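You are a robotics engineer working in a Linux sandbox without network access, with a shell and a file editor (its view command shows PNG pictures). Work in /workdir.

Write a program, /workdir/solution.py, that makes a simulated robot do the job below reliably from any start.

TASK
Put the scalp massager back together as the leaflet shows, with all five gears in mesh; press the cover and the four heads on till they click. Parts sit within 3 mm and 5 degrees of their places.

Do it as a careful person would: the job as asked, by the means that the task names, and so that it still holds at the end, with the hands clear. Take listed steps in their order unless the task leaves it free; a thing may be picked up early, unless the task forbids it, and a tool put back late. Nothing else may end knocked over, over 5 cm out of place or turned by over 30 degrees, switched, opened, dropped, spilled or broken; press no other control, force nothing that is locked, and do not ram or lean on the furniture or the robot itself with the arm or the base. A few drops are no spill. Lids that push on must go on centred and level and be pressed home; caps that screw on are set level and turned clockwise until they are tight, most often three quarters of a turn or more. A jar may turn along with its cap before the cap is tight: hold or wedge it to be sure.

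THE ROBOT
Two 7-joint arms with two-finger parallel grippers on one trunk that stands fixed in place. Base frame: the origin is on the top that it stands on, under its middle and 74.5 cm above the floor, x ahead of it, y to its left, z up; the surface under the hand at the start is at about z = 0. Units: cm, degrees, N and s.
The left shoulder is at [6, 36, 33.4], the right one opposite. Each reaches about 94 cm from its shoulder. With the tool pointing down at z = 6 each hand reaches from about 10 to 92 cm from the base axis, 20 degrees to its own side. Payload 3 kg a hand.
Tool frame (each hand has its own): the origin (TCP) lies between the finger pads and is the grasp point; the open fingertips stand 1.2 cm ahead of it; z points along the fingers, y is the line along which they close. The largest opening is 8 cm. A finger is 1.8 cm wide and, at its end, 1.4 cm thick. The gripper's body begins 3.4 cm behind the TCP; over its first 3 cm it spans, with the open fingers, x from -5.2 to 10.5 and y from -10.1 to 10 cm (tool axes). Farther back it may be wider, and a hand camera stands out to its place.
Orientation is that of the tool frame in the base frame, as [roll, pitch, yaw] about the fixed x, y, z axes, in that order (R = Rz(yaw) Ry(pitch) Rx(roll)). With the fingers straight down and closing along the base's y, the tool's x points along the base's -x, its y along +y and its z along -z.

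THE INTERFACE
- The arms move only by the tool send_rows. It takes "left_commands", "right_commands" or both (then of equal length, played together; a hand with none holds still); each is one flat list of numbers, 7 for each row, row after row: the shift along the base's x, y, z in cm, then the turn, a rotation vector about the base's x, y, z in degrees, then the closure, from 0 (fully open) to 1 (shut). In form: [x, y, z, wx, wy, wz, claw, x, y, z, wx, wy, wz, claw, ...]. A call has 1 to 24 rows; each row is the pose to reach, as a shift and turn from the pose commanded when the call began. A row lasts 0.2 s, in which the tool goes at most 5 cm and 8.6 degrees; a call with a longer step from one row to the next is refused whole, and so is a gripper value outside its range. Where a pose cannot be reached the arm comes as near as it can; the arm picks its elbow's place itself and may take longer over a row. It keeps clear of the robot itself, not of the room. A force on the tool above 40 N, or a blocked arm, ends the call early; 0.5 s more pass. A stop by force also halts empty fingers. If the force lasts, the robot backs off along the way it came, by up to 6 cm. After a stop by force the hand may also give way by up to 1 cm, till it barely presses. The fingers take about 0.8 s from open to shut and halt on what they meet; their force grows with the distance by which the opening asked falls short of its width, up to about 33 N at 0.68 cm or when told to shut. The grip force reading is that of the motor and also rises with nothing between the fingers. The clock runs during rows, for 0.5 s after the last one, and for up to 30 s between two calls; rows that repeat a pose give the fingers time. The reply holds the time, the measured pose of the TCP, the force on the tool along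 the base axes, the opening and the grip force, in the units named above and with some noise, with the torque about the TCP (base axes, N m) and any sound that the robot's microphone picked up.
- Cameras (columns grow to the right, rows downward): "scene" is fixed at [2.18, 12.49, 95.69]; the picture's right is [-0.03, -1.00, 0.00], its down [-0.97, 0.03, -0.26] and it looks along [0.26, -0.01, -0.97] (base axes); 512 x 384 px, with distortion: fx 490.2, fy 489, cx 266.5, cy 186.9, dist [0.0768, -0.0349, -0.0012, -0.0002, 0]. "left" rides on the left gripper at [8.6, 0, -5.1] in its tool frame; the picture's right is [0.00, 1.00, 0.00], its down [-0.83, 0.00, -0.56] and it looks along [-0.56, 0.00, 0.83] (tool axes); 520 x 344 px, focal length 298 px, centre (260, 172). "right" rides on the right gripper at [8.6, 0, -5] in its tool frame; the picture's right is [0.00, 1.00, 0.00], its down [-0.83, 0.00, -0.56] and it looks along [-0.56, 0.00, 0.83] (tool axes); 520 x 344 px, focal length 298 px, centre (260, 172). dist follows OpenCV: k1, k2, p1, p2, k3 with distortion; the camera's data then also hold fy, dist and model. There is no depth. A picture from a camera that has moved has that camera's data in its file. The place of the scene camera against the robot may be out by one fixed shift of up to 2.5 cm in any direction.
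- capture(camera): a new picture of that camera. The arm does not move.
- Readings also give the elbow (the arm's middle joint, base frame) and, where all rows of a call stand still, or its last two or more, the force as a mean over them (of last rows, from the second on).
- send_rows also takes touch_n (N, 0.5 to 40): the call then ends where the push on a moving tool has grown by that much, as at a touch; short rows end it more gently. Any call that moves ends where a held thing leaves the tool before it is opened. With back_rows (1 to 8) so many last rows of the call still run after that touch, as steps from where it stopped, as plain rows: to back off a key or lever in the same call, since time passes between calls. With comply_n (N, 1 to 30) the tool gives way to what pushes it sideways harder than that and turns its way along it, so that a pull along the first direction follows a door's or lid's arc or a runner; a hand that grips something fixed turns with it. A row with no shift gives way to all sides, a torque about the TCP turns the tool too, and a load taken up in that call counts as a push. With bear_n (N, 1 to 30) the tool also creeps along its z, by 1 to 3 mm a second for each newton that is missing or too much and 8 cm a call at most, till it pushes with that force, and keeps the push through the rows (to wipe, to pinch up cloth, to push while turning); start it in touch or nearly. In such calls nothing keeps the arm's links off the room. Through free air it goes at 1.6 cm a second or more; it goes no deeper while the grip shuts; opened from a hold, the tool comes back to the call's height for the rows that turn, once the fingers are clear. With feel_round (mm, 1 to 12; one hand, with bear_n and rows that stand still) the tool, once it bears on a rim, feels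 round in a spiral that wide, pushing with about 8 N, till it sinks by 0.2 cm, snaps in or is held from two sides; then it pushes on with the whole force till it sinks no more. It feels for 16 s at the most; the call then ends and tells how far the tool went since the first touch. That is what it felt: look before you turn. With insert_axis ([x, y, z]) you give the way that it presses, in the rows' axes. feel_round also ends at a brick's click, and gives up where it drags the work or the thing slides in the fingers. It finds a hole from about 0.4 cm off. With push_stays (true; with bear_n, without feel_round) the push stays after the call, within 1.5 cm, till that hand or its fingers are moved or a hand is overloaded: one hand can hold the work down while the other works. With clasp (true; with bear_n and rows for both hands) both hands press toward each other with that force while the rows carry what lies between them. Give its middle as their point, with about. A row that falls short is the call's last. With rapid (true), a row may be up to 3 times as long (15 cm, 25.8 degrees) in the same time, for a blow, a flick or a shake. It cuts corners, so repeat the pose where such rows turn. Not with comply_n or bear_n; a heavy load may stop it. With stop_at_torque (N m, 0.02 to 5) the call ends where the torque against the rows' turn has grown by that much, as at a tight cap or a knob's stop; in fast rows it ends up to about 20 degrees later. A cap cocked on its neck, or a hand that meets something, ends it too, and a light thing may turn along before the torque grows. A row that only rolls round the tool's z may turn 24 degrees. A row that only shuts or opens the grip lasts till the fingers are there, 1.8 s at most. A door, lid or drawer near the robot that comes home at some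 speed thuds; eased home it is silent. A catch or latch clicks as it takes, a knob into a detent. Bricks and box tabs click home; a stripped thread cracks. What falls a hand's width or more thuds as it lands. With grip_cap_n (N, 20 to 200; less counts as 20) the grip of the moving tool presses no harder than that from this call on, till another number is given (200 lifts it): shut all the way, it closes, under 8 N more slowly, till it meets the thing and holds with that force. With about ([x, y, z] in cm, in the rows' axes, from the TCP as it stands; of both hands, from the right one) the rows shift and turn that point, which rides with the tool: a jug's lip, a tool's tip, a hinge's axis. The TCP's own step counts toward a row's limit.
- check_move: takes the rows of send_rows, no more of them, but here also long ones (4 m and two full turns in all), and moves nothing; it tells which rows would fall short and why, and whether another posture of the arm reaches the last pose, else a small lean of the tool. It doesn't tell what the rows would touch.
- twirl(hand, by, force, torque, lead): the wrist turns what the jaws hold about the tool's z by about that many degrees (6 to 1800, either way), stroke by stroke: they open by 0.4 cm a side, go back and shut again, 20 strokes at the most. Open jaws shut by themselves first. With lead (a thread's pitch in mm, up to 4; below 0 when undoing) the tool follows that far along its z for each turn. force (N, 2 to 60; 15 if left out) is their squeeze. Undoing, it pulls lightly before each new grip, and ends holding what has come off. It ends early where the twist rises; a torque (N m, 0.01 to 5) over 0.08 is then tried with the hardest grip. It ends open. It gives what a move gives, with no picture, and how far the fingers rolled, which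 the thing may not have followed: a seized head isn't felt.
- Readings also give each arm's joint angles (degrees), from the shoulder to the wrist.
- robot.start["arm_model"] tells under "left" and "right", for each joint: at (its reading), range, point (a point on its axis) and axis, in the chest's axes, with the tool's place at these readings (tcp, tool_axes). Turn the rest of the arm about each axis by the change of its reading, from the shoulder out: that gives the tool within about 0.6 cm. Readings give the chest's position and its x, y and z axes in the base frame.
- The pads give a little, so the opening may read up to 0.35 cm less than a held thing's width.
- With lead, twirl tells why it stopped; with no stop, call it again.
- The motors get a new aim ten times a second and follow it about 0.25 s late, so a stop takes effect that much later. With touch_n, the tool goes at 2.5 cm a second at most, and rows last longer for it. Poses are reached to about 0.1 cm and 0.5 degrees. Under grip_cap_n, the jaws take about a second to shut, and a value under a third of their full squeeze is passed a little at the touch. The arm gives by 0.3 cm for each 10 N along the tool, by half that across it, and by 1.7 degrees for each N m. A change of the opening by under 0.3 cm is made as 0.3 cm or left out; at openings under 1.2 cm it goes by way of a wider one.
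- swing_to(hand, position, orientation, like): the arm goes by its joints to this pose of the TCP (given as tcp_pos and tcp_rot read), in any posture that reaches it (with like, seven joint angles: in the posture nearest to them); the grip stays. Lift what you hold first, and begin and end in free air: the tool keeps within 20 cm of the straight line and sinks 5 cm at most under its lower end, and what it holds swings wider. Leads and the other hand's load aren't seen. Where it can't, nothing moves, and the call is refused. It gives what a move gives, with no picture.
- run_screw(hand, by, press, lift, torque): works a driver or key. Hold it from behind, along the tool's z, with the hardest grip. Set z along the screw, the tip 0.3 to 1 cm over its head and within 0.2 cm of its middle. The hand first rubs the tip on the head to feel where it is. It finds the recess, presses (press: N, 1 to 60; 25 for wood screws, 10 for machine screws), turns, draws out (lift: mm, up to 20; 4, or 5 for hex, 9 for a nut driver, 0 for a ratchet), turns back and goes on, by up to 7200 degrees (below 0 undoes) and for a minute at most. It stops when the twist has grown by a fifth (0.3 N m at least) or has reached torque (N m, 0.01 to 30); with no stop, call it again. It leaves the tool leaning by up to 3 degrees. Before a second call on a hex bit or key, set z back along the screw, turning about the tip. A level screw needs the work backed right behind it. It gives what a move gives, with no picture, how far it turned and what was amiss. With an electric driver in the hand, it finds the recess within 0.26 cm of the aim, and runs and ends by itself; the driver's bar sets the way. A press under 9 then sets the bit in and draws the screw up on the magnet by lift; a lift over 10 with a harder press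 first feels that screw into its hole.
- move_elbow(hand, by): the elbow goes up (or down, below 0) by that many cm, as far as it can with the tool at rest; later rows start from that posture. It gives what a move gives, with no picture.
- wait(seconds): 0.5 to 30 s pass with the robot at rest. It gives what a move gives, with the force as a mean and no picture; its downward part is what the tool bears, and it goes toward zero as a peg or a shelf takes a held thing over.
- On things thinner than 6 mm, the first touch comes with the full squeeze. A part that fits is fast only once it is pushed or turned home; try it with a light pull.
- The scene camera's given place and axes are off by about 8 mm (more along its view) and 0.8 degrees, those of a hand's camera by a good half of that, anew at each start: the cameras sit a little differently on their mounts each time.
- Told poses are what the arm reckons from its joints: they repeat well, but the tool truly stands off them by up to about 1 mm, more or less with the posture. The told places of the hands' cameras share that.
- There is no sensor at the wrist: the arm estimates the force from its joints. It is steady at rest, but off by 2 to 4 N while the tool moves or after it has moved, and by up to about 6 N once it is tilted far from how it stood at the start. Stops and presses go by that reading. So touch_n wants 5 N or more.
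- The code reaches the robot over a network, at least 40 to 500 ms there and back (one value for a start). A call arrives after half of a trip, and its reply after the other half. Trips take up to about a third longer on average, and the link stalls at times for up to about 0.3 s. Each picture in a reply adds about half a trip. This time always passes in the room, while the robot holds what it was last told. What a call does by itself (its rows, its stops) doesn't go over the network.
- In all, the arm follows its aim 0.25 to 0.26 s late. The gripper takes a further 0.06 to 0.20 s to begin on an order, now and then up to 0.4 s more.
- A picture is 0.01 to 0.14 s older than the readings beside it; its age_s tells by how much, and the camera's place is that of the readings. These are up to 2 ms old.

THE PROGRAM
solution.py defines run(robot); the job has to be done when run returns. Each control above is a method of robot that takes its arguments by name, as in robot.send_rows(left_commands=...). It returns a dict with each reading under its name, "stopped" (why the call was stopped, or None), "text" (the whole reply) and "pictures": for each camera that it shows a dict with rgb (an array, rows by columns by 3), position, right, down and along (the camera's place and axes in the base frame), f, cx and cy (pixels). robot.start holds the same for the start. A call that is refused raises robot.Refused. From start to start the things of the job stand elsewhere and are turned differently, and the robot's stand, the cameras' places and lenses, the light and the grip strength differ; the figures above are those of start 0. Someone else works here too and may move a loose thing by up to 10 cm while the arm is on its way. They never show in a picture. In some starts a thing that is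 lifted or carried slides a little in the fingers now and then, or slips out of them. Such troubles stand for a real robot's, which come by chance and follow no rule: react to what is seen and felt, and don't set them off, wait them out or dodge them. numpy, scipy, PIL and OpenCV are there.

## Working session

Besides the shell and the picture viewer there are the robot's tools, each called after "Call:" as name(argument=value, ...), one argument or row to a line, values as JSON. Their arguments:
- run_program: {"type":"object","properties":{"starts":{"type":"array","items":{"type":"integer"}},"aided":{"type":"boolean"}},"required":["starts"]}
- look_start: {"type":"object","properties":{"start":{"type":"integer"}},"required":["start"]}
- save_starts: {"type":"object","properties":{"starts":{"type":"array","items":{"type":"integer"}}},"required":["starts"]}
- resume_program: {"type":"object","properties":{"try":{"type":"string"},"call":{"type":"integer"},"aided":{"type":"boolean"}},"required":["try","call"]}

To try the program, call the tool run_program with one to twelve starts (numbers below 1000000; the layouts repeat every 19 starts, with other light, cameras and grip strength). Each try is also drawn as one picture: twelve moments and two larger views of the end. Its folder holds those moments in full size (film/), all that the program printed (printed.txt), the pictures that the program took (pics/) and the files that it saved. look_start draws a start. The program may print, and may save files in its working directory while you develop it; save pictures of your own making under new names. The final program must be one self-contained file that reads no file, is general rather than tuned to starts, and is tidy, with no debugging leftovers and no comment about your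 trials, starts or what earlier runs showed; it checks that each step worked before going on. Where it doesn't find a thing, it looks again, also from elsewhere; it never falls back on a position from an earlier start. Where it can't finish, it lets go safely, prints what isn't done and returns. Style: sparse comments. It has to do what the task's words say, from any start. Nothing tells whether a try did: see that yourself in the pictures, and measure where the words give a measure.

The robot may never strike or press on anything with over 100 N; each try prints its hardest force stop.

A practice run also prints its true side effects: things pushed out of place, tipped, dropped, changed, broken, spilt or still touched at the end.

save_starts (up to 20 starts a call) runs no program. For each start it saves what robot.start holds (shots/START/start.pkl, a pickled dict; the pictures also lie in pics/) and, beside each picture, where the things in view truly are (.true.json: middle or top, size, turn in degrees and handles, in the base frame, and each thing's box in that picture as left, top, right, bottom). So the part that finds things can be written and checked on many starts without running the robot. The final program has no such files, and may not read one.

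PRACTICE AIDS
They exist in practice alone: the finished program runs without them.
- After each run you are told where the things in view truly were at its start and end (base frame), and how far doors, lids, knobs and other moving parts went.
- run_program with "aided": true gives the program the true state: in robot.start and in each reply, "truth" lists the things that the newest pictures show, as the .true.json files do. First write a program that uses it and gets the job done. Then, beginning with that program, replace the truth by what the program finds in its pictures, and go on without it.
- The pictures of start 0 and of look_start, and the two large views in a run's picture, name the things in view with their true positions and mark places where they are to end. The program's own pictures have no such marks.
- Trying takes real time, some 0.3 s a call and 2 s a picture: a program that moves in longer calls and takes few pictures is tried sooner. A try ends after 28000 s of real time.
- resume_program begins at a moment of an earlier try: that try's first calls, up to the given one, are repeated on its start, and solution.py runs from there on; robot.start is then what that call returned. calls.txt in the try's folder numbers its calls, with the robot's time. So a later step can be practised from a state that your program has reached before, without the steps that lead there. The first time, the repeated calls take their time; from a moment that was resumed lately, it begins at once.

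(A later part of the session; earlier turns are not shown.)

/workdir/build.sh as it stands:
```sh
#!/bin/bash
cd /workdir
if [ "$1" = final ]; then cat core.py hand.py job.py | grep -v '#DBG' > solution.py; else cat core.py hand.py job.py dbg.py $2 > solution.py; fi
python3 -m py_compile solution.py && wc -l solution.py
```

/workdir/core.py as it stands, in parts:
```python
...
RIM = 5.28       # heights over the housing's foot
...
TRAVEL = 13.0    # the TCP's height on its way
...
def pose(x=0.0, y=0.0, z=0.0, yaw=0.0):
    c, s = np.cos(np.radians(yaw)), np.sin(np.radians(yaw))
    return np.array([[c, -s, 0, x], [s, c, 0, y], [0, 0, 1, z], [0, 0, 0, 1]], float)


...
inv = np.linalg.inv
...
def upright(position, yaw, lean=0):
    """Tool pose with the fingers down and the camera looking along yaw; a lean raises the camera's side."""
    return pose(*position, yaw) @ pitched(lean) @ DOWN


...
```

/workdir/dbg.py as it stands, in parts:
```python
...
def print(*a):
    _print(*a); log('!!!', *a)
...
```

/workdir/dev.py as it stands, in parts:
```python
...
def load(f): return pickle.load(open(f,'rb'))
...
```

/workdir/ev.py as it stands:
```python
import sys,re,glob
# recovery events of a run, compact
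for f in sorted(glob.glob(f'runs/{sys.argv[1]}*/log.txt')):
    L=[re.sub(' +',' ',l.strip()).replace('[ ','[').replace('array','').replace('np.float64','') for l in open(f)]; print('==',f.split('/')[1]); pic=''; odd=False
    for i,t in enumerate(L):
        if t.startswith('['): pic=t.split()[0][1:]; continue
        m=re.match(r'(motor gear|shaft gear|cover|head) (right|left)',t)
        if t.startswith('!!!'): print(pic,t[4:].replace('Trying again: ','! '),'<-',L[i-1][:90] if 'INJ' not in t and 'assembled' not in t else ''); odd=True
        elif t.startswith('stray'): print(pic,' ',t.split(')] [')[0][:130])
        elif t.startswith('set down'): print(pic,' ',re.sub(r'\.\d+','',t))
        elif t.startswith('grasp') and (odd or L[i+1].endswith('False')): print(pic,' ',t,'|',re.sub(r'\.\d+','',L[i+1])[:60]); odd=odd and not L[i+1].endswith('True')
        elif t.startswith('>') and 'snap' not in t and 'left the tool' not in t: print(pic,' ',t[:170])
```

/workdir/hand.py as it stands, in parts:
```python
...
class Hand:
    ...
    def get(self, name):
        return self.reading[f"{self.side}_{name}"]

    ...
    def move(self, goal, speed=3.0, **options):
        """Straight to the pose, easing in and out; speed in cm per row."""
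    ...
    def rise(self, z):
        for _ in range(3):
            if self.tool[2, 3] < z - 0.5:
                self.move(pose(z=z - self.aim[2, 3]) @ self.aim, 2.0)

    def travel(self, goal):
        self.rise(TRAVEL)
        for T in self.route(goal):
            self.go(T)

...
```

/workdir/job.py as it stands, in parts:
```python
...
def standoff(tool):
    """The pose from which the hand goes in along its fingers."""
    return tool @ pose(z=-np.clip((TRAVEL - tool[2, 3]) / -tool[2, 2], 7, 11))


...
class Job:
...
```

Call:
run_program(
  starts=[122,124],
)

```text
start 122: the program ran to its end; ended at 821 s after 483 calls; force stops 0; side effects: none; picture: runs/042_start122/film.png
truly, at the start (base frame, cm): scalp massager middle [34.3, 14.3, 3.6], turned -91.0 degrees; motor gear middle [28.4, 25.9, 1.7], turned -84.0 degrees; shaft gear middle [36.4, 26.8, 2.7], turned -91.0 degrees; shaft gear middle [36.5, 34.3, 2.7], turned -80.0 degrees; shaft gear middle [43.9, 26.7, 2.7], turned -69.0 degrees; shaft gear middle [44.0, 34.2, 2.7], turned -58.0 degrees; gear cover middle [44.5, -1.8, 1.8], turned -87.0 degrees; massage head middle [27.1, 1.9, 2.3], turned -91.0 degrees; massage head middle [27.0, -5.1, 2.3], turned -71.0 degrees; massage head middle [34.1, 1.8, 2.3], turned -51.0 degrees; massage head middle [34.0, -5.2, 2.3], turned -31.0 degrees; leaflet middle [63.1, 13.9, 14.2], turned -91.0 degrees; work board middle [46.8, 14.2, 0.5], turned -91.0 degrees
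truly, at the end (base frame, cm): scalp massager middle [34.5, 14.3, 3.6], turned -91.0 degrees; shaft gear middle [32.3, 16.7, 6.3], turned -33.0 degrees; shaft gear middle [36.8, 12.0, 6.3], turned -37.0 degrees; gear cover middle [34.5, 14.3, 7.2], turned -91.0 degrees; massage head middle [36.9, 16.6, 8.4], turned -91.0 degrees; massage head middle [32.2, 12.1, 8.4], turned -91.0 degrees; massage head middle [36.8, 12.0, 8.4], turned -91.0 degrees; massage head middle [32.3, 16.7, 8.4], turned -1.0 degrees; work board middle [46.8, 14.2, 0.5], turned -91.0 degrees
Trying again: INJECTED motor gear 0 on table [ 6.39 11.68  3.5 ] 14.
Trying again: the right hand was held up on its way.
Trying again: INJECTED head 6 on table [ 7.12 10.44  3.5 ] 51.
Trying again: the head is not where it was.
The massager is assembled.

start 124: the program ran to its end; ended at 807 s after 498 calls; force stops 0; side effects: none; picture: runs/042_start124/film.png
truly, at the start (base frame, cm): scalp massager middle [32.4, 14.5, 3.6], turned -87.0 degrees; motor gear middle [25.9, 25.7, 1.7], turned -80.0 degrees; shaft gear middle [33.8, 27.1, 2.7], turned -87.0 degrees; shaft gear middle [33.5, 34.6, 2.7], turned -76.0 degrees; shaft gear middle [41.3, 27.4, 2.7], turned -65.0 degrees; shaft gear middle [41.0, 34.9, 2.7], turned -54.0 degrees; gear cover middle [43.7, -1.0, 1.8], turned -83.0 degrees; massage head middle [26.1, 1.7, 2.3], turned -87.0 degrees; massage head middle [33.1, 2.0, 2.3], turned -47.0 degrees; massage head middle [33.4, -5.0, 2.3], turned -27.0 degrees; leaflet middle [61.3, 15.9, 14.2], turned -87.0 degrees; work board middle [44.9, 15.1, 0.5], turned -87.0 degrees
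truly, at the end (base frame, cm): scalp massager middle [32.5, 14.6, 3.6], turned -87.0 degrees; shaft gear middle [34.7, 16.9, 6.3], turned -28.0 degrees; shaft gear middle [34.9, 12.4, 6.3], turned -58.0 degrees; gear cover middle [32.5, 14.6, 7.2], turned -87.0 degrees; massage head middle [34.7, 16.9, 8.4], turned -87.0 degrees; massage head middle [34.9, 12.4, 8.4], turned -87.0 degrees; massage head middle [30.1, 16.8, 8.4], turned 93.0 degrees; massage head middle [30.3, 12.2, 8.4], turned 3.0 degrees; work board middle [44.9, 15.1, 0.5], turned -87.0 degrees; leaflet middle [61.3, 15.9, 14.2], turned -87.0 degrees
Trying again: INJECTED shaft gear 1 on table [10.24  8.72  3.5 ] 21.
Trying again: the fingers did not close on the shaft gear.
Trying again: INJECTED head 6 on table [ 9.61 12.4   3.5 ] 5.
The massager is assembled.
```

```bash
cd /workdir && cp job.py job_v29.py && cat > shove.py <<'E'
_adv = Job.advance
_s = {}
def advance(self):
    b, h = self.bench, self.hand
    if len(b.fitted) == 1 and not _s:
        _s[0] = 1
        key = round(b.housing[0, 3], 0)
        d = min(SHOVES.items(), key=lambda kv: abs(kv[0] - b.housing[0, 3]))[1]
        grip = b.housing @ upright([-4.92, 0, RIM - 0.2], 90)
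        h.closure = 1 - 1.6 / 8
        h.travel(standoff(grip)); h.move(grip, 0.7, touch_n=8); h.grip(0)
        to = b.housing @ pose(*d[:2], 0, d[2]) @ inv(b.housing) @ grip
        h.move(to, 0.7, pushing=True)
        h.grip(1.6); h.rise(TRAVEL)
        print('SHOVED', d)
    return _adv(self)
Job.advance = advance
E
echo "SHOVES={34.7:(10,0,0), 28.7:(-9,0,0), 32.2:(9,3,20), 30.6:(-7,-4,-25)}" > x.py; cat shove.py >> x.py; ./build.sh dev x.py
```

```text
1498 solution.py
```

Call:
run_program(
  starts=[138,133,139,137],
)

```text
start 138: the program ran to its end; ended at 866 s after 560 calls; force stops 0; side effects: none; picture: runs/043_start138/film.png
truly, at the start (base frame, cm): scalp massager middle [34.7, 14.4, 3.6], turned -91.0 degrees; motor gear middle [28.8, 26.0, 1.7], turned -84.0 degrees; shaft gear middle [36.8, 26.9, 2.7], turned -91.0 degrees; shaft gear middle [36.9, 34.4, 2.7], turned -80.0 degrees; shaft gear middle [44.3, 26.8, 2.7], turned -69.0 degrees; shaft gear middle [44.4, 34.3, 2.7], turned -58.0 degrees; gear cover middle [44.9, -1.7, 1.8], turned -87.0 degrees; massage head middle [27.5, 2.0, 2.3], turned -91.0 degrees; massage head middle [27.4, -5.0, 2.3], turned -71.0 degrees; massage head middle [34.5, 1.9, 2.3], turned -51.0 degrees; massage head middle [34.4, -5.1, 2.3], turned -31.0 degrees; leaflet middle [63.5, 14.0, 14.2], turned -91.0 degrees; work board middle [47.2, 14.2, 0.5], turned -91.0 degrees
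truly, at the end (base frame, cm): scalp massager middle [44.7, 14.3, 3.6], turned -90.0 degrees; motor gear middle [44.7, 14.3, 5.3], turned 75.0 degrees; shaft gear middle [42.4, 16.6, 6.3], turned -152.0 degrees; shaft gear middle [37.0, 30.1, 2.7], turned 163.0 degrees; shaft gear middle [47.0, 16.6, 6.3], turned -152.0 degrees; shaft gear middle [42.4, 12.0, 6.3], turned -63.0 degrees; gear cover middle [44.9, -1.7, 1.8], turned -87.0 degrees; massage head middle [27.5, 2.0, 2.3], turned -91.0 degrees; massage head middle [27.4, -5.0, 2.3], turned -71.0 degrees; massage head middle [34.5, 1.9, 2.3], turned -51.0 degrees; massage head middle [34.4, -5.1, 2.3], turned -31.0 degrees; work board middle [47.2, 14.2, 0.5], turned -91.0 degrees
SHOVED (10, 0, 0)
Trying again: the housing is not where it was.
Trying again: the shaft gear has turned too far in the fingers.
Trying again: the shaft gear has turned too far in the fingers.
Trying again: the shaft gear has turned too far in the fingers.
Trying again: the shaft gear has turned too far in the fingers.
Trying again: the shaft gear has turned too far in the fingers.
Trying again: the shaft gear has turned too far in the fingers.
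Trying again: the shaft gear has turned too far in the fingers.
Trying again: the shaft gear has turned too far in the fingers.
Trying again: the shaft gear has turned too far in the fingers.
Trying again: the shaft gear has turned too far in the fingers.
Trying again: the shaft gear has turned too far in the fingers.
Not in place: shaft gear, cover, head, head, head, head

start 133: the program ran to its end; ended at 501 s after 323 calls; force stops 0; side effects: none; picture: runs/043_start133/film.png
truly, at the start (base frame, cm): scalp massager middle [28.7, 15.2, 3.6], turned -86.0 degrees; motor gear middle [22.0, 26.3, 1.7], turned -79.0 degrees; shaft gear middle [29.9, 27.8, 2.7], turned -86.0 degrees; shaft gear middle [29.4, 35.3, 2.7], turned -75.0 degrees; shaft gear middle [37.4, 28.3, 2.7], turned -64.0 degrees; shaft gear middle [36.9, 35.8, 2.7], turned -53.0 degrees; gear cover middle [40.3, 0.0, 1.8], turned -82.0 degrees; massage head middle [22.6, 2.3, 2.3], turned -86.0 degrees; massage head middle [23.1, -4.7, 2.3], turned -66.0 degrees; massage head middle [29.6, 2.7, 2.3], turned -46.0 degrees; massage head middle [30.0, -4.2, 2.3], turned -26.0 degrees; leaflet middle [57.5, 17.2, 14.2], turned -86.0 degrees; work board middle [41.2, 16.1, 0.5], turned -86.0 degrees
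truly, at the end (base frame, cm): scalp massager middle [19.9, 14.8, 3.6], turned -85.0 degrees; gear cover middle [19.9, 14.8, 7.2], turned -85.0 degrees; massage head middle [22.0, 17.3, 8.4], turned -175.0 degrees; massage head middle [17.8, 12.3, 8.4], turned -85.0 degrees; massage head middle [17.4, 16.9, 8.4], turned 4.0 degrees; massage head middle [22.4, 12.7, 8.4], turned 5.0 degrees; work board middle [41.2, 16.1, 0.5], turned -86.0 degrees; leaflet middle [57.5, 17.2, 14.2], turned -86.0 degrees
SHOVED (-9, 0, 0)
Trying again: the housing is not where it was.
The massager is assembled.

start 139: the program ran to its end; ended at 958 s after 501 calls; force stops 0; side effects: none; picture: runs/043_start139/film.png
truly, at the start (base frame, cm): scalp massager middle [32.2, 15.2, 3.6], turned -84.0 degrees; motor gear middle [25.0, 26.0, 1.7], turned -77.0 degrees; shaft gear middle [32.9, 27.8, 2.7], turned -84.0 degrees; shaft gear middle [32.1, 35.3, 2.7], turned -73.0 degrees; shaft gear middle [40.3, 28.6, 2.7], turned -62.0 degrees; shaft gear middle [39.6, 36.0, 2.7], turned -51.0 degrees; gear cover middle [44.2, 0.3, 1.8], turned -80.0 degrees; massage head middle [26.5, 2.0, 2.3], turned -84.0 degrees; massage head middle [27.2, -5.0, 2.3], turned -64.0 degrees; massage head middle [33.4, 2.7, 2.3], turned -44.0 degrees; massage head middle [34.1, -4.2, 2.3], turned -24.0 degrees; leaflet middle [60.9, 18.1, 14.2], turned -84.0 degrees; work board middle [44.6, 16.4, 0.5], turned -84.0 degrees
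truly, at the end (base frame, cm): scalp massager middle [40.6, 19.0, 3.6], turned -64.0 degrees; motor gear middle [40.7, 19.0, 5.3], turned 102.0 degrees; shaft gear middle [39.6, 15.9, 6.3], turned -68.0 degrees; shaft gear middle [29.0, 31.0, 2.7], turned -49.0 degrees; shaft gear middle [41.7, 22.1, 6.3], turned -66.0 degrees; shaft gear middle [37.6, 20.0, 6.3], turned -37.0 degrees; gear cover middle [44.2, 0.3, 1.8], turned -80.0 degrees; massage head middle [26.5, 2.0, 2.3], turned -84.0 degrees; massage head middle [27.2, -5.0, 2.3], turned -64.0 degrees; massage head middle [33.4, 2.7, 2.3], turned -44.0 degrees; massage head middle [34.1, -4.2, 2.3], turned -24.0 degrees; work board middle [44.6, 16.4, 0.5], turned -84.0 degrees; leaflet middle [60.9, 18.1, 14.2], turned -84.0 degrees
SHOVED (9, 3, 20)
Trying again: the housing is not where it was.
Trying again: the shaft gear has turned too far in the fingers.
Trying again: the shaft gear has turned too far in the fingers.
Trying again: the shaft gear has turned too far in the fingers.
Trying again: the shaft gear has turned too far in the fingers.
Trying again: the shaft gear has turned too far in the fingers.
Trying again: the shaft gear has turned too far in the fingers.
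Trying again: the shaft gear has turned too far in the fingers.
Trying again: the shaft gear has turned too far in the fingers.
Trying again: the shaft gear has turned too far in the fingers.
Trying again: the shaft gear has turned too far in the fingers.
Not in place: shaft gear, cover, head, head, head, head

start 137: the program ran to its end; ended at 921 s after 465 calls; force stops 0; side effects: none; picture: runs/043_start137/film.png
truly, at the start (base frame, cm): scalp massager middle [30.6, 15.0, 3.6], turned -83.0 degrees; motor gear middle [23.2, 25.6, 1.7], turned -76.0 degrees; shaft gear middle [31.0, 27.6, 2.7], turned -83.0 degrees; shaft gear middle [30.1, 35.1, 2.7], turned -72.0 degrees; shaft gear middle [38.5, 28.6, 2.7], turned -61.0 degrees; shaft gear middle [37.5, 36.0, 2.7], turned -50.0 degrees; gear cover middle [43.1, 0.5, 1.8], turned -79.0 degrees; massage head middle [25.3, 1.7, 2.3], turned -83.0 degrees; massage head middle [26.2, -5.2, 2.3], turned -63.0 degrees; massage head middle [32.2, 2.6, 2.3], turned -43.0 degrees; massage head middle [33.1, -4.4, 2.3], turned -23.0 degrees; leaflet middle [59.3, 18.7, 14.2], turned -83.0 degrees; work board middle [43.0, 16.6, 0.5], turned -83.0 degrees
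truly, at the end (base frame, cm): scalp massager middle [24.5, 10.3, 3.6], turned -105.0 degrees; gear cover middle [24.5, 10.3, 7.2], turned 75.0 degrees; massage head middle [26.1, 7.5, 8.4], turned -105.0 degrees; massage head middle [27.4, 11.9, 8.4], turned -106.0 degrees; massage head middle [21.7, 8.7, 8.4], turned -15.0 degrees; massage head middle [22.9, 13.2, 8.4], turned -15.0 degrees; work board middle [43.0, 16.6, 0.5], turned -83.0 degrees; leaflet middle [59.3, 18.7, 14.2], turned -83.0 degrees
SHOVED (-7, -4, -25)
Trying again: the housing is not where it was.
Trying again: the cover is not where it was.
Trying again: no head is to be seen.
The massager is assembled.
```

```bash
cd /workdir && export OMP_NUM_THREADS=1 OPENBLAS_NUM_THREADS=1; grep "hover.*gap\|^survey" runs/043_start138/log.txt | cut -c1-100 | sed -n '6,24p'; f=$(ls shots/0/pics/*scene*.true.json shots/0/*scene*.true.json 2>/dev/null | head -1); python3 -c "
import json,sys
d=json.load(open('$f'))
for t in (d if isinstance(d,list) else d.get('things',d)):
    if any(k in str(t) for k in ('leaflet','board')): print(t)"; python3 ev.py 043_start137 | cut -c1-150 | head -n 20
```

```text
survey [44.59 14.39  0.95 -0.    0.   -0.17] leaflet [54.15 14.17  0.95  0.    0.   -0.64] [('s', 32
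   hover 5.5 off [-0.13 -0.06  0.01 -0.03  0.04 -0.08] gap 0.11
   hover 1.5 off [-0.06 -0.12 -0.05 -0.05  0.05 -0.55] gap 0.11
   hover 5.5 off [ 0.05 -0.2  -0.06  0.05 -0.11 -1.19] gap 0.11
   hover 1.5 off [-0.05 -0.14 -0.05  0.16 -0.33  0.66] gap 0.1
   hover 5.5 off [-0.01  0.02 -0.04 -0.09 -0.11 -0.75] gap 0.08
   hover 1.5 off [-0.08 -0.   -0.04  0.03 -0.08  0.57] gap 0.11
   hover 5.5 off [ 0.1  -0.05 -0.05 -0.18 -0.18 -1.6 ] gap -1.0
survey [44.67 14.37  0.95 -0.    0.   -0.09] leaflet [54.15 14.17  0.95  0.    0.   -0.64] [('s', 43
   hover 5.5 off [ 0.05 -0.1  -0.06 -0.24  0.15  0.32] gap -1.0
survey [44.66 14.37  0.95 -0.    0.   -0.06] leaflet [54.15 14.17  0.95  0.    0.   -0.64] [('s', 36
   hover 5.5 off [ 0.06 -0.14 -0.09 -0.27  0.18  0.43] gap -1.0
survey [44.67 14.37  0.95 -0.    0.    0.11] leaflet [54.15 14.17  0.95  0.    0.   -0.64] [('s', 36
   hover 5.5 off [ 0.07 -0.13 -0.05 -0.25  0.05  1.17] gap -1.0
survey [44.67 14.39  0.95 -0.    0.   -0.18] leaflet [54.15 14.17  0.95  0.    0.   -0.64] [('s', 40
   hover 5.5 off [ 0.05 -0.19 -0.1  -0.22 -0.16  0.6 ] gap -1.0
survey [44.7  14.37  0.95 -0.    0.   -0.25] leaflet [54.15 14.17  0.95  0.    0.   -0.64] [('s', 37
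   hover 5.5 off [ 0.06 -0.11 -0.04 -0.16  0.    0.52] gap -1.0
survey [44.7  14.38  0.95 -0.    0.   -0.07] leaflet [54.15 14.17  0.95  0.    0.   -0.64] [('s', 43
{'name': 'leaflet', 'centre': [57.5, 17.2, 14.2], 'size': [42.0, 19.3, 26.5], 'yaw': -86.0, 'tilt': 0, 'foot_top_z': [0.9, 27.4], 'box': [101, -13, 344, 99]}
{'name': 'work board', 'centre': [41.2, 16.1, 0.5], 'size': [46.0, 53.0, 0.9], 'yaw': -86.0, 'tilt': 0, 'foot_top_z': [0.0, 0.9], 'box': [122, 45, 370, 259]}
== 043_start137
11 SHOVED (-7, -4, -25) <- inspect [0. 0.04 -0.02 -0.67 -0.34 -1.02] 0.47 motor gear 0
11   grasp right 35 1 cost -1.33 w 1.3 yaw 51 lean 0 tier 0.08 | shaft gear right [31 27 0 0. -0. 7] True
15 ! the housing is not where it was. <- housing [31.16 15.41 0.95 -0. -0. 6.11] 0.01
16   set down [26 26 1. -0. 0. -41] tilt 0 lean 0 yaw 0 w 1
23   grasp right 35 1 cost -1.97 w 1.3 yaw 30 lean 0 tier 0.08 | shaft gear right [27 26 0 0. -0. -14] True
52 ! the cover is not where it was. <- found [43.18 0.83 0.95 0. -0. 19.43] 0.04 moved [0.09 0.3 -0. 0. 0. 8.16]
59   grasp right 15 1 cost -1.58 w 1.88 yaw 192 lean 0 tier 0.08 | cover right [40 6 0 0. -0. 12 ] True
79 ! no head is to be seen. <- inspect [0.03 0.03 0.06 -0.62 -0.62 0.06] 0.66 head 1
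86   grasp right 174 1 cost -1.35 w 2.62 yaw 78 lean 24 tier 0.25 | head right [25 1 0 -0. -0. 8] False
88   set down [29 -5. 1. -0. 0. 18] tilt 0 lean 24 yaw 90 w 2
95   grasp right 368 1 cost -1.69 w 2.62 yaw -13 lean 30 tier 0.25 | head right [32 2 0 -0. -0. -43] False
97   set down [22 26. 1 0. -0. -0] tilt 0 lean 30 yaw 30 w 2
98   grasp right 14 7 cost -0.14 w 2.62 yaw 30 lean 0 tier 0.08 | head right [23 26 0 0. -0. -0] True
115 The massager is assembled. <- 
```

View /workdir/runs/043_start138/film.png

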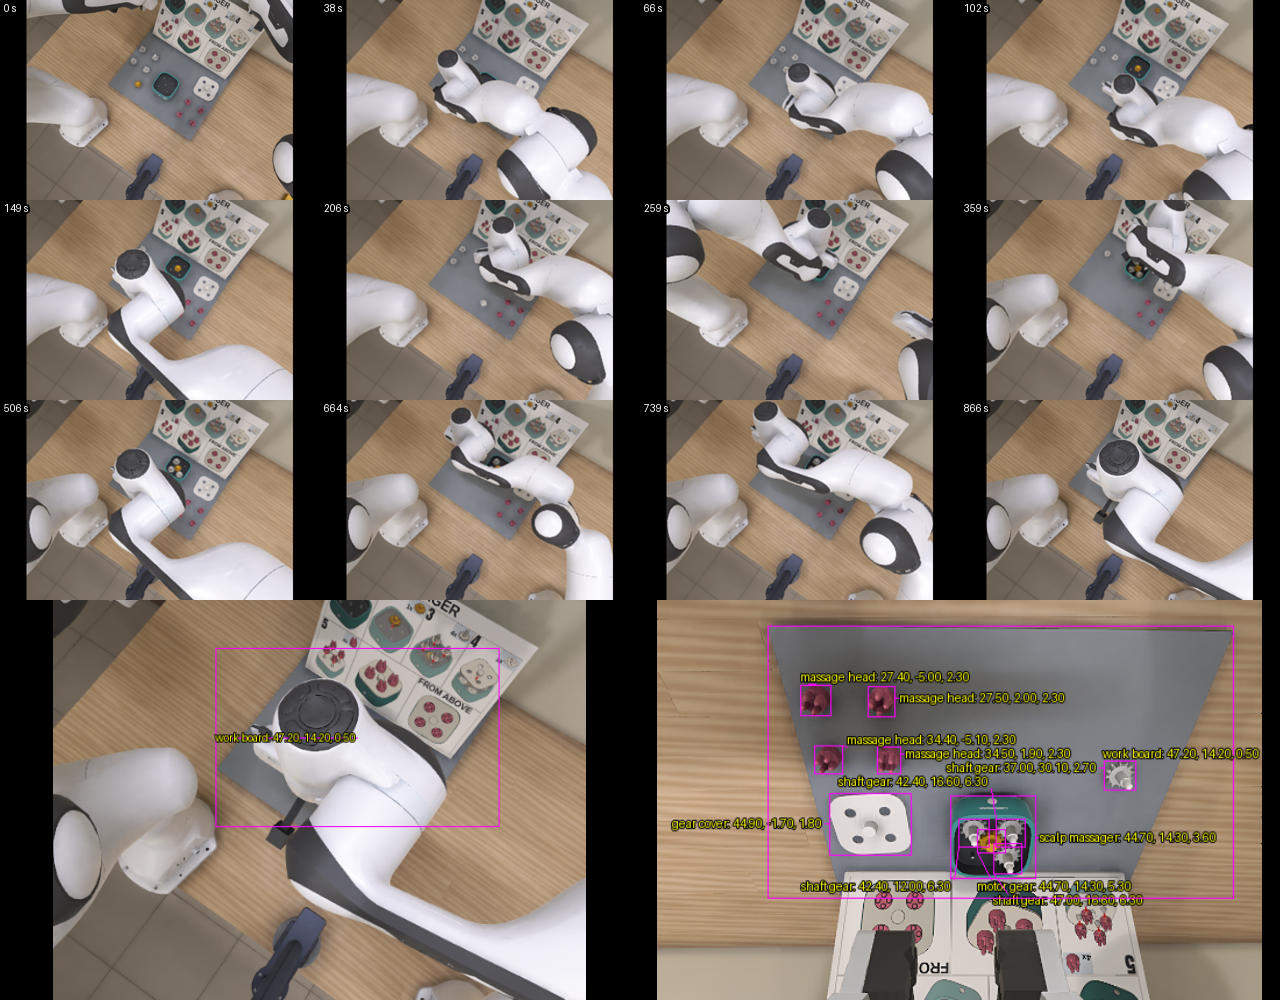

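```bash
cd /workdir && ls && wc -l core.py hand.py job.py && cat build.sh && grep -n "def \|^class " job.py
```

```text
C0.npy
C2.npy
__pycache__
a.out
an.py
b.out
build.sh
cal0.npy
cal2.npy
calb0.npy
calb2.npy
cfg.py
core.py
core_old.py
core_v2.py
core_v25.py
core_v26.py
core_v28.py
crop.py
dbg.py
dev.py
ds.py
ev.py
exp.py
exp2.py
exp3.py
exp4.py
exp5.py
final_v27.py
g1.py
g2.py
g3.py
g4.py
geo.py
hand.py
hand_old.py
hand_v2.py
hand_v25.py
hand_v26.py
inj.py
job.py
job_v2.py
job_v25.py
job_v26.py
job_v28.py
job_v29.py
l1
l2
lib.py
mont.py
o1.txt
o2.txt
pics
pk.py
runs
sh1.py
sh2.py
shape.py
shots
shove.py
sol_v1.py
solution.py
start0
stray_bench.pkl
t1.py
t10.py
t11.py
t12.py
t13.py
t14.py
t15.py
t16.py
t17.py
t18.out
t18.py
t19.py
t2.py
t20.py
t21.py
t22.py
t23.py
t24.py
t3.py
t4.py
t5.py
t6.py
t7.py
t8.py
t9.py
x.py
  586 core.py
  132 hand.py
  737 job.py
 1455 total
#!/bin/bash
cd /workdir
if [ "$1" = final ]; then cat core.py hand.py job.py | grep -v '#DBG' > solution.py; else cat core.py hand.py job.py dbg.py $2 > solution.py; fi
python3 -m py_compile solution.py && wc -l solution.py
7:def standing(T):
11:def standoff(tool):
16:class Bench:
19:    def __init__(self):
29:    def todo(self):
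33:    def wanted(self):
37:    def covered(self):
41:    def mark(self):
44:    def missing(self, kind):
47:    def seat(self, kind, corner):
52:    def askew(self, step):
55:    def built(self, housing, without=None):
60:    def known(self, without=None):
64:    def obstacles(self, without=None):
69:    def clearance(self, tool, width, obstacles, floor=BOARD):
79:    def in_front(self, point):
82:    def find_housing(self, view):
98:    def track_housing(self, view, blockers=()):
106:    def find_parts(self, views):
127:    def find_stray(self, views, kind, place):
145:    def sits(self, views, step):
161:    def unseated(self, views, steps):
171:class Grasp:
178:def on_board(kind, T):
184:def wide_open(kind, held, width):
189:def releases(kind, held, opening):
202:def ways_to_hold(kind):
217:def any_grasps(kind, part, most_tilt):
227:class Job:
228:    def __init__(self, robot):
237:    def clear_the_view(self):
242:    def use(self, hand):
260:    def lookouts(self):
273:    def regain_housing(self):
276:    def circle(self, place):
289:    def calibrate(self):
308:    def survey(self):
337:    def check_gears(self, views):
344:    def search(self, kind, views, odd):
362:    def sight_held(self, view):
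383:    def stance(self, hand, kind, seat):
389:    def direct_grasps(self, hand, kind, part, seat):
400:    def choose(self, hand, grasps, obstacles, least_gap, floor=BOARD, tries=20):
421:    def plan(self, kind, seat):
439:    def fetch(self, kind, part, grasp, direct):
481:    def free_spots(self, kind):
495:    def can_retake(self, part, obstacles):
505:    def rest(self, opening):
522:    def set_down(self):
541:    def over_seat(self, seat, height):
549:    def hover(self, seat, height, tolerance):
569:    def wiggle(self, radius):
576:    def lower(self, kind, seat):
592:    def square_on(self, seat):
600:    def press(self):
614:    def insert(self, step):
637:    def straighten(self, step):
658:    def advance(self):
674:    def empty_the_hand(self):
679:    def assemble(self):
694:    def inspect(self):
711:    def withdraw(self):
720:    def finish(self):
732:def run(robot):
```

```bash
cd /workdir && cat job.py | sed -n 1,420p
```

```text
# ---------------------------------------------------------------- what is where

STEPS = [(MOTOR, 0), *((SHAFT, k) for k in range(4)), (TOP, 0), *((PRONGS, k) for k in range(4))]
LOOKOUTS = [(22, 15, 0), (25, 27, 10), (25, 2, -10), (34, 15, 0), (24, 12, 180)]


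def standing(T):
    return tilt_of(T) < 6 and abs(T[2, 3] - BOARD) < 0.35


def standoff(tool):
    """The pose from which the hand goes in along its fingers."""
    return tool @ pose(z=-np.clip((TRAVEL - tool[2, 3]) / -tool[2, 2], 7, 11))


class Bench:
    """What the robot has seen of the housing, the parts and the leaflet."""

    def __init__(self):
        self.housing = None
        self.leaflet = None
        self.loose = []     # kind and pose of what lies about
        self.fitted = {}    # by step: the pose, in the housing's frame, of what is in place
        self.phase = 0.0    # the yaw at which a shaft gear meshes
        self.spots = []     # where the parts first stood: the board lies between these places
        self.doubted = []   # places that need a closer look than the first

    @property
    def todo(self):
        return [step for step in STEPS if step not in self.fitted]

    @property
    def wanted(self):
        return self.todo[0][0]

    @property
    def covered(self):
        return (TOP, 0) in self.fitted

    @property
    def mark(self):
        return LID if self.covered else OPENING

    def missing(self, kind):
        return sum(k is kind for k, _ in self.todo) - sum(k is kind for k, _ in self.loose)

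    def seat(self, kind, corner):
        place = PITCH * heading(45 + 90 * corner)[:2]
        return {MOTOR: pose(z=FLOOR, yaw=15 - self.phase), SHAFT: pose(*place, FLOOR, self.phase),
                TOP: pose(z=RIM), PRONGS: pose(*place, RIM + 0.65)}[kind]

    def askew(self, step):
        return yaw_of(inv(self.seat(*step)) @ self.fitted[step])

    def built(self, housing, without=None):
        """The gears and heads that stand in and on the housing."""
        return [(step[0].shape, housing @ seat) for step, seat in self.fitted.items()
                if step not in (without, (TOP, 0))]

    def known(self, without=None):
        return [(CLOSED if self.covered else HOLLOW, self.housing), *self.built(self.housing),
                *((kind.shape, T) for kind, T in self.loose if T is not without)]

    def obstacles(self, without=None):
        fixed = [SIDES, DECK + (RIM + 0.32) * UP, LID.points] if self.covered else [SIDES, DECK + FLOOR * UP, PINS]
        parts = [apply(T, shape.points) for shape, T in self.known(without)[1:]]
        return np.vstack([apply(self.housing, np.vstack(fixed)), *parts])

    def clearance(self, tool, width, obstacles, floor=BOARD):
        """How far the hand keeps from the obstacles; below zero if it meets the floor or the leaflet."""
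        shape = gripper(round(width, 1))
        corners = np.vstack([*shape.clouds, WRIST])
        ahead, _, up = apply(inv(self.leaflet), np.vstack([apply(T, corners) for T in (tool, standoff(tool))])).T
        if up.min() + BOARD < floor + 0.15 or (ahead - 0.3 * up)[up < 29].max() > -1:
            return -1.0
        local = apply(inv(tool), obstacles)
        return shape.gap(local[local[:, 2] < 2.7])

    def in_front(self, point):
        return self.leaflet is None or apply(inv(self.leaflet), np.append(point[:2], 0))[0] < 0

    def find_housing(self, view):
        places = view.blobs(BODY, BOARD) + (view.blobs(TOP, BOARD + RIM) if self.covered else [])
        starts = [(pose(*place, BOARD), 0) for place in places if self.in_front(place)]
        before = pose() if self.housing is None else self.housing
        best, found = BODY.match - 0.1 * self.covered, None
        for T, credit in starts + [(before, 0.15)] * (self.housing is not None):
            T, score = view.locate(CLOSED if self.covered else HOUSING, T, 4, 90)
            if score + credit > best:
                best, found = score + credit, T
        log('   find_housing', found is not None and vec(found), round(best, 2))  #DBG
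        if found is None:
            return False
        self.housing = pose(*found[:3, 3], yaw_of(before) + wrap(yaw_of(found) - yaw_of(before), 90))
        self.track_housing(view)
        return True

    def track_housing(self, view, blockers=()):
        T, score = view.locate(self.mark, self.housing, 1.0, 0, [*self.built(self.housing), *blockers])
        log('   housing', vec(T), round(score, 2))  #DBG
        seen = score > (0.35 if self.covered else 0.6)
        if seen:
            self.housing = T
        return seen

    def find_parts(self, views):
        """Adds what stands upright on the board; gives the places and kinds of patches that stay unexplained."""
        blockers, odd = [(HOUSING, self.housing), *self.built(self.housing)], []
        doubted = [(self.housing, 11.5), *((P, 2.5) for P in self.doubted)] if len(views) < 2 else []
        for kind, view in product((MOTOR, SHAFT, TOP, PRONGS), views):
            places = filter(self.in_front, view.blobs(kind, BOARD)) if self.missing(kind) else []
            finds = [view.locate(kind.shape, pose(*place, BOARD), 1 + 0.3 * kind.radius, kind.period, blockers)
                     for place in places]
            if len(views) > 1:
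                finds = [refine(views, kind.shape, T, LEVEL, blockers) for T, _ in finds]
            for T, score in sorted(finds, key=lambda find: -find[1]):
                if distance(T, self.housing) < 6 or any(distance(T, P) < 2.4 for _, P in self.loose):
                    continue
                sure = score > kind.match + 0.1 * (len(views) > 1) and all(distance(T, P) > r for P, r in doubted)
                if sure and self.missing(kind):
                    self.loose.append((kind, T))
                else:
                    odd.append((kind, T))
                log('      part', kind.name, T[:2, 3].round(1), round(score, 2), len(views), bool(self.loose) and self.loose[-1][1] is T)  #DBG
        return odd

    def find_stray(self, views, kind, place):
        ticks = np.linspace(-7.2, 7.2, 3 if kind is TOP else 4)
        span = 0.55 * (ticks[1] - ticks[0])
        tiles = []
        for point in box(ticks, ticks, [0]) + apply(inv(self.housing), place) * [1, 1, 0]:
            out = np.abs(point).max()
            levels = ((RIM + 0.3 * kind.radius + 1.3 * self.covered, out - span < 4), (1.4, out + span > 6.5))
            tiles += [(apply(self.housing, point + z * UP), span) for z, possible in levels if possible]
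        seats = [self.housing @ pose(z=0.5) @ self.seat(*step) for step in self.todo if step[0] is kind]
        log_stray(self, views, kind, place)  #DBG
        T = find_stray(views, kind, tiles, seats, self.known())
        if T is None or not self.in_front(T[:3, 3]):
            return False
        if standing(T):
            T, _ = refine(views, kind.shape, pose(*T[:2, 3], BOARD, yaw_of(T)), LEVEL, self.known())
        self.loose.append((kind, T))
        return True

    def sits(self, views, step):
        """Checks by sight that a part is in its place, and notes how it is turned."""
        kind, seat = step[0], self.seat(*step)
        blockers = self.built(self.housing, step) + ([] if kind.catch else [(HOLLOW, self.housing)])
        finds = [view.locate(kind.shape, self.housing @ seat, 0.6, kind.period, blockers) for view in views]
        T, _ = max(finds, key=lambda find: find[1])
        T, score = refine(views, kind.shape, T, (0.5, 0.5, 0.3, 3, 3, 10), blockers)
        off = inv(self.housing @ seat) @ T
        log('   inspect', vec(off), round(score, 2), kind.name, step[1])  #DBG
        if score < max(kind.match, 0.3) or norm(off[:3, 3]) > 0.4 or tilt_of(off) > 5:
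            return False
        turn = wrap(yaw_of(off), kind.period)
        self.fitted[step] = seat @ pose(yaw=turn)
        self.phase += {MOTOR: -turn, SHAFT: turn}.get(kind, 0)
        return not kind.catch or abs(turn) < 5

    def unseated(self, views, steps):
        """Those of the parts that the views do not show in their places."""
        if not [view for view in views if self.track_housing(view)]:
            raise Setback("the housing is not where it was")
        return [step for step in steps if not self.sits(views, step)]


# ---------------------------------------------------------------- the job

@dataclass
class Grasp:
    tool: np.ndarray
    width: float
    cost: float
    opening: float = 0


def on_board(kind, T):
    """The shift that lays a part so turned on the board at the origin."""
    points = apply(T, kind.shape.points)
    return pose(*-points.mean(0)[:2], BOARD + 0.05 - points[:, 2].min())


def wide_open(kind, held, width):
    """The opening that lets a part go; one that is not upright needs room to turn."""
    return max(width + 1, 2 * min(kind.radius, 1.8) + 1.2 if lean_of(held) > 45 else 0)


def releases(kind, held, opening):
    """Tool poses that have the held part on or just over the board at the origin, the most upright first."""
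    righting = turn_of(swing((DOWN @ held)[:3, 2], UP))
    corners = np.vstack([*gripper(round(opening, 1)).clouds, WRIST])
    for lean in np.arange(min(norm(righting), MOST_LEAN), -1e-6, -4):
        tool = rigid([0, 0, 0], lean * righting / (norm(righting) + 1e-9)) @ DOWN
        tool = on_board(kind, tool @ held) @ tool
        lift = max(0, BOARD + 0.2 - apply(tool, corners)[:, 2].min())
        if lift < 0.8:
            yield pose(z=lift) @ tool


@lru_cache
def ways_to_hold(kind):
    """Grasps in the part's frame, each with the least tilt at which it can set the part down."""
    ways = [Grasp(pose(z=z) @ pitched(a) @ pose(z=back) @ DOWN, width, 0.2 * rank + 0.2 * back)
            for rank, (z, width) in enumerate(kind.holds) for a in range(-180, 180, 6) for back in (0, 0.4, 0.8)]
    if not kind.catch:
        ways += [Grasp(pose(2.05, 0, 0.33) @ pitched(90) @ pose(yaw=a) @ DOWN, 0.65, 0.5) for a in (-90, 90)]
    found = []
    for way in ways:
        jaws, held = gripper(round(way.width + 0.3, 1)), inv(way.tool)
        if min(jaws.gap(apply(held, kind.shape.points)), kind.shape.gap(apply(way.tool, jaws.points))) > 0.05:
            tilts = (tilt_of(tool @ held) for tool in releases(kind, held, wide_open(kind, held, way.width)))
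            found.append((way, next(tilts, 180)))
    return found


def any_grasps(kind, part, most_tilt):
    """Ways to take a part however it lies, after which it can be set down with no more than that tilt."""
    spins = part @ np.array([pose(yaw=a) for a in range(0, 360, 10)])
    for way, tilt in ways_to_hold(kind):
        for tool in spins @ way.tool if tilt <= most_tilt else []:
            if abs(tool[2, 1]) < 0.45 and lean_of(tool) < MOST_LEAN:
                cost = way.cost + 0.005 * lean_of(tool) + np.interp(tilt, (25, 65, 180), (0, 1, 2.2))
                yield Grasp(tool, way.width, cost)


class Job:
    def __init__(self, robot):
        self.hands = [Hand(robot, "right"), Hand(robot, "left")]
        self.hand = self.hands[0]
        self.bench = Bench()
        self.trouble = None     # where the hand was at the last setback
        self.failed = []        # tool poses of grasps that came to nothing

    # ---- arms

    def clear_the_view(self):
        for hand in self.hands[::-1]:
            hand.rise(36)
            hand.move(upright([32, 58 if hand.side == "left" else 15, 36], 0))

    def use(self, hand):
        """Parks the other hand."""
        if hand is self.hand:
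            return
        self.hand.rise(TRAVEL)
        gate = upright([40, 36, 30], 0)
        if hand.side == "left":
            self.hand.go(upright([28, 0, 28], 0))
            self.hand.go(upright([32, -25, 35], 0))
            self.hand = hand
            hand.go(gate)
        else:
            self.hand.go(gate)
            self.hand.go(upright([32, 58, 35], 0))
            self.hand = hand

    # ---- looking

    def lookouts(self):
        hand = self.hand
        goals = [upright([x, y, 28], yaw) for x, y, yaw in LOOKOUTS]
        hand.rise(TRAVEL)
        if not any(map(hand.reaches, goals)):
            hand.swing_to(goals[0])
        for goal in goals:
            if hand.visit(goal):
                view = hand.look()
                if hand.kind:
                    view.blockers.append((hand.kind.shape, view.tool @ hand.held))
                yield view

    def regain_housing(self):
        any(self.bench.find_housing(view) for view in self.lookouts())

    def circle(self, place):
        """Up to three steep views of a place from different sides."""
        hand, views = self.hands[int(place[1, 3] > 33)], []
        self.use(hand)
        hand.closure = 0.0
        if hand.correction is None:
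            self.calibrate()
        for yaw in (-25, 90, 205, 150, 30, 60, 0):
            goal = upright([*place[:2, 3], 17], -hand.sign * yaw, 18)
            if len(views) < 3 and self.bench.clearance(goal, 8, np.zeros((0, 3))) > 0 and hand.visit(goal):
                views.append(hand.look())
        return views

    def calibrate(self):
        hand, bench, views = self.hand, self.bench, []
        for yaw, aside in ((0, 3), (0, -3), (70, 0), (140, 0)):
            yaw *= -hand.sign
            hand.travel(upright([*(bench.housing[:2, 3] + aside * heading(yaw + 90)[:2]), TRAVEL], yaw))
            view = hand.look()
            view.blockers += bench.built(bench.housing) + [(kind.shape, T) for kind, T in bench.loose]
            T = view.search(bench.mark, [pose(z=z) @ bench.housing for z in np.arange(-1.6, 1.7, 0.2)], 2)
            for _ in range(2):
                T, score = refine([view], bench.mark, T, (1, 1, 0.5, 0.5, 0.5, 10))
            if score < (0.4 if bench.covered else 0.6):
                raise Setback("the housing is not where it was")
            views.append((view, T))
        correction, housing, error = calibrate(views, bench.mark, pose(*T[:2, 3], BOARD, yaw_of(T)))
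        log('cal', hand.side, vec(correction), vec(housing), round(error, 2))  #DBG
        if error > 0.9 or norm(correction[:3, 3]) > 2:
            raise Setback("the views of the housing do not agree")
        hand.correction, bench.housing = correction, housing

    def survey(self):
        """Finds the housing and the loose parts, and checks the gears that are in."""
        bench = self.bench
        self.use(self.hands[0])
        hand, found, odd = self.hand, False, []
        hand.rise(TRAVEL)
        hand.closure, bench.loose = 0.0, []
        for view in self.lookouts():
            found = found or bench.find_housing(view)
            if not found:
                continue
            if hand.correction is None:
                self.calibrate()
                view.correct(hand.correction)
            if bench.leaflet is None:
                bench.leaflet = view.white_wall(bench.housing, [(HOUSING, bench.housing)])
            odd += bench.find_parts([view])
            log('survey', vec(bench.housing), 'leaflet', vec(bench.leaflet), [(k.name[0], *T[:2, 3].round(1).tolist()) for k, T in bench.loose])  #DBG
            if not any(bench.missing(kind) for kind, _ in STEPS):
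                break
        if not found:
            raise Setback("no housing is to be seen")
        in_doubt = bench.missing(bench.wanted) or (bench.fitted and not bench.wanted.catch)
        views = self.circle(bench.housing) if in_doubt else []
        if views and not bench.wanted.catch:
            self.check_gears(views)
        self.search(bench.wanted, views, odd)
        bench.spots = bench.spots or [T[:2, 3] for _, T in bench.loose]

    def check_gears(self, views):
        """Takes gears that have left their pins off the record and notes any that has fallen onto one."""
        bench = self.bench
        were_in = list(bench.fitted)
        lost = [step for step in bench.todo if bench.missing(step[0]) and not step[0].catch]
        return [bench.fitted.pop(step) for step in bench.unseated(views, were_in + lost) if step in were_in]

    def search(self, kind, views, odd):
        """Looks closely for parts that have fallen over or lie in, on or behind the housing."""
        bench = self.bench
        odd += bench.find_parts(views)
        last = bench.housing if self.trouble is None else self.trouble
        places = [bench.housing]
        beside = [bench.housing @ pose(yaw=a) @ pose(8.5) for a in range(0, 360, 90)]
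        patches = [T for k, T in odd if k is kind and distance(T, bench.housing) < 35]
        for group in ([last], bench.doubted, patches + beside):
            for T in sorted(group, key=lambda T: distance(T, last)):
                if all(norm(T[:2, 3] - P[:2, 3]) > 6 for P in places):
                    places.append(T)
        for place in [*sorted(places[:2], key=lambda T: distance(T, last)), *places[2:9]]:
            if bench.missing(kind):
                close = views if place is bench.housing else self.circle(place)
                while len(close) > 1 and bench.missing(kind) and bench.find_stray(close, kind, place[:3, 3]):
                    pass

    def sight_held(self, view):
        """Follows the part in the fingers: it may have turned, sunk or tilted."""
        hand = self.hand
        kind, before = hand.kind, view.tool @ hand.held
        turns = np.arange(-kind.period / 2, kind.period / 2, 5)
        best = -1.0
        turned, tilted = ([0], LEVEL, 0), ([0, -0.3], FREE, 0.12)
        sunk = ([-0.15, -0.4, -0.7], (0.5, 0.5, 0.5, 0, 0, 10), 0.05)
        for depths, slack, doubt in (turned, sunk, tilted):
            T = view.search(kind.shape, [before @ pose(z=z, yaw=a) for a in turns for z in depths], 0.5)
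            for _ in range(2):
                T, score = refine([view], kind.shape, T, slack)
            if score - doubt > best:
                best, found = score - doubt, T
        log('   held', vec(DOWN @ inv(view.tool) @ found), round(best, 2), 'w', hand.width)  #DBG
        if best < 0.8 * kind.match:
            raise Setback(f"the {kind.name} is not seen to sit well in the fingers")
        hand.held = inv(view.tool) @ found

    # ---- taking a part

    def stance(self, hand, kind, seat):
        """The tool's yaw at the seat: the fingers close across the line to the middle."""
        bearing = np.degrees(np.arctan2(seat[1, 3], seat[0, 3]))
        across = {TOP: 0, MOTOR: 135}.get(kind, -hand.sign * bearing % 180)
        return yaw_of(self.bench.housing) - hand.sign * across

    def direct_grasps(self, hand, kind, part, seat):
        """Ways to take a standing part so that it can be fitted at once."""
        stance = self.stance(hand, kind, seat)
        ideal = stance + yaw_of(part) - yaw_of(self.bench.housing @ seat)
        for turn in np.arange(0, 360, 7.5):
            tool = upright(part[:3, 3] + kind.grasp * UP, ideal + turn)
            mismatch = abs(wrap(turn, kind.period))
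            if mismatch < 16:
                cost = mismatch * (0.3 if kind is TOP else 0.05) + 0.002 * abs(hand.yaw(tool) - stance)
                yield Grasp(tool, kind.width, cost)

    def choose(self, hand, grasps, obstacles, least_gap, floor=BOARD, tries=20):
        """The best grasp that is clear and within the hand's reach, or None."""
        clear = []
        for grasp in (grasp for grasp in grasps if hand.turns_to(grasp.tool)):
            gap = self.bench.clearance(grasp.tool, grasp.width + 0.7, obstacles, floor)
            failures = sum(distance(grasp.tool, T) < 2 and angle_between(grasp.tool, T) < 35 for T in self.failed)
            if gap > least_gap and (failures < 2 or least_gap < 0):
                grasp.opening = grasp.width + np.clip(2 * gap - 0.3, 0.7, 2)
                clear.append((grasp.cost + 2 * failures - 2 * min(gap, 0.5) - 0.5 * min(gap, 2), grasp))
        tried = []
        for _, grasp in sorted(clear, key=lambda choice: choice[0]):
            tool = grasp.tool
            if len(tried) < tries and all(angle_between(tool, T) > 12 for T in tried):
                tried.append(tool)
                self.use(hand)
                outward = unit((tool[:3, 3] - [6, 36 * hand.sign, 0]) * [1, 1, 0])
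                if hand.reaches(standoff(tool), *(pose(*k * outward) @ tool for k in (-0.7, 0.7))):
                    log('   grasp', hand.side, len(clear), len(tried), 'cost', round(_, 2), 'w', grasp.width, 'yaw', round(hand.yaw(tool)), 'lean', round(lean_of(tool)), 'tier', least_gap)  #DBG
                    return grasp
        return None
```

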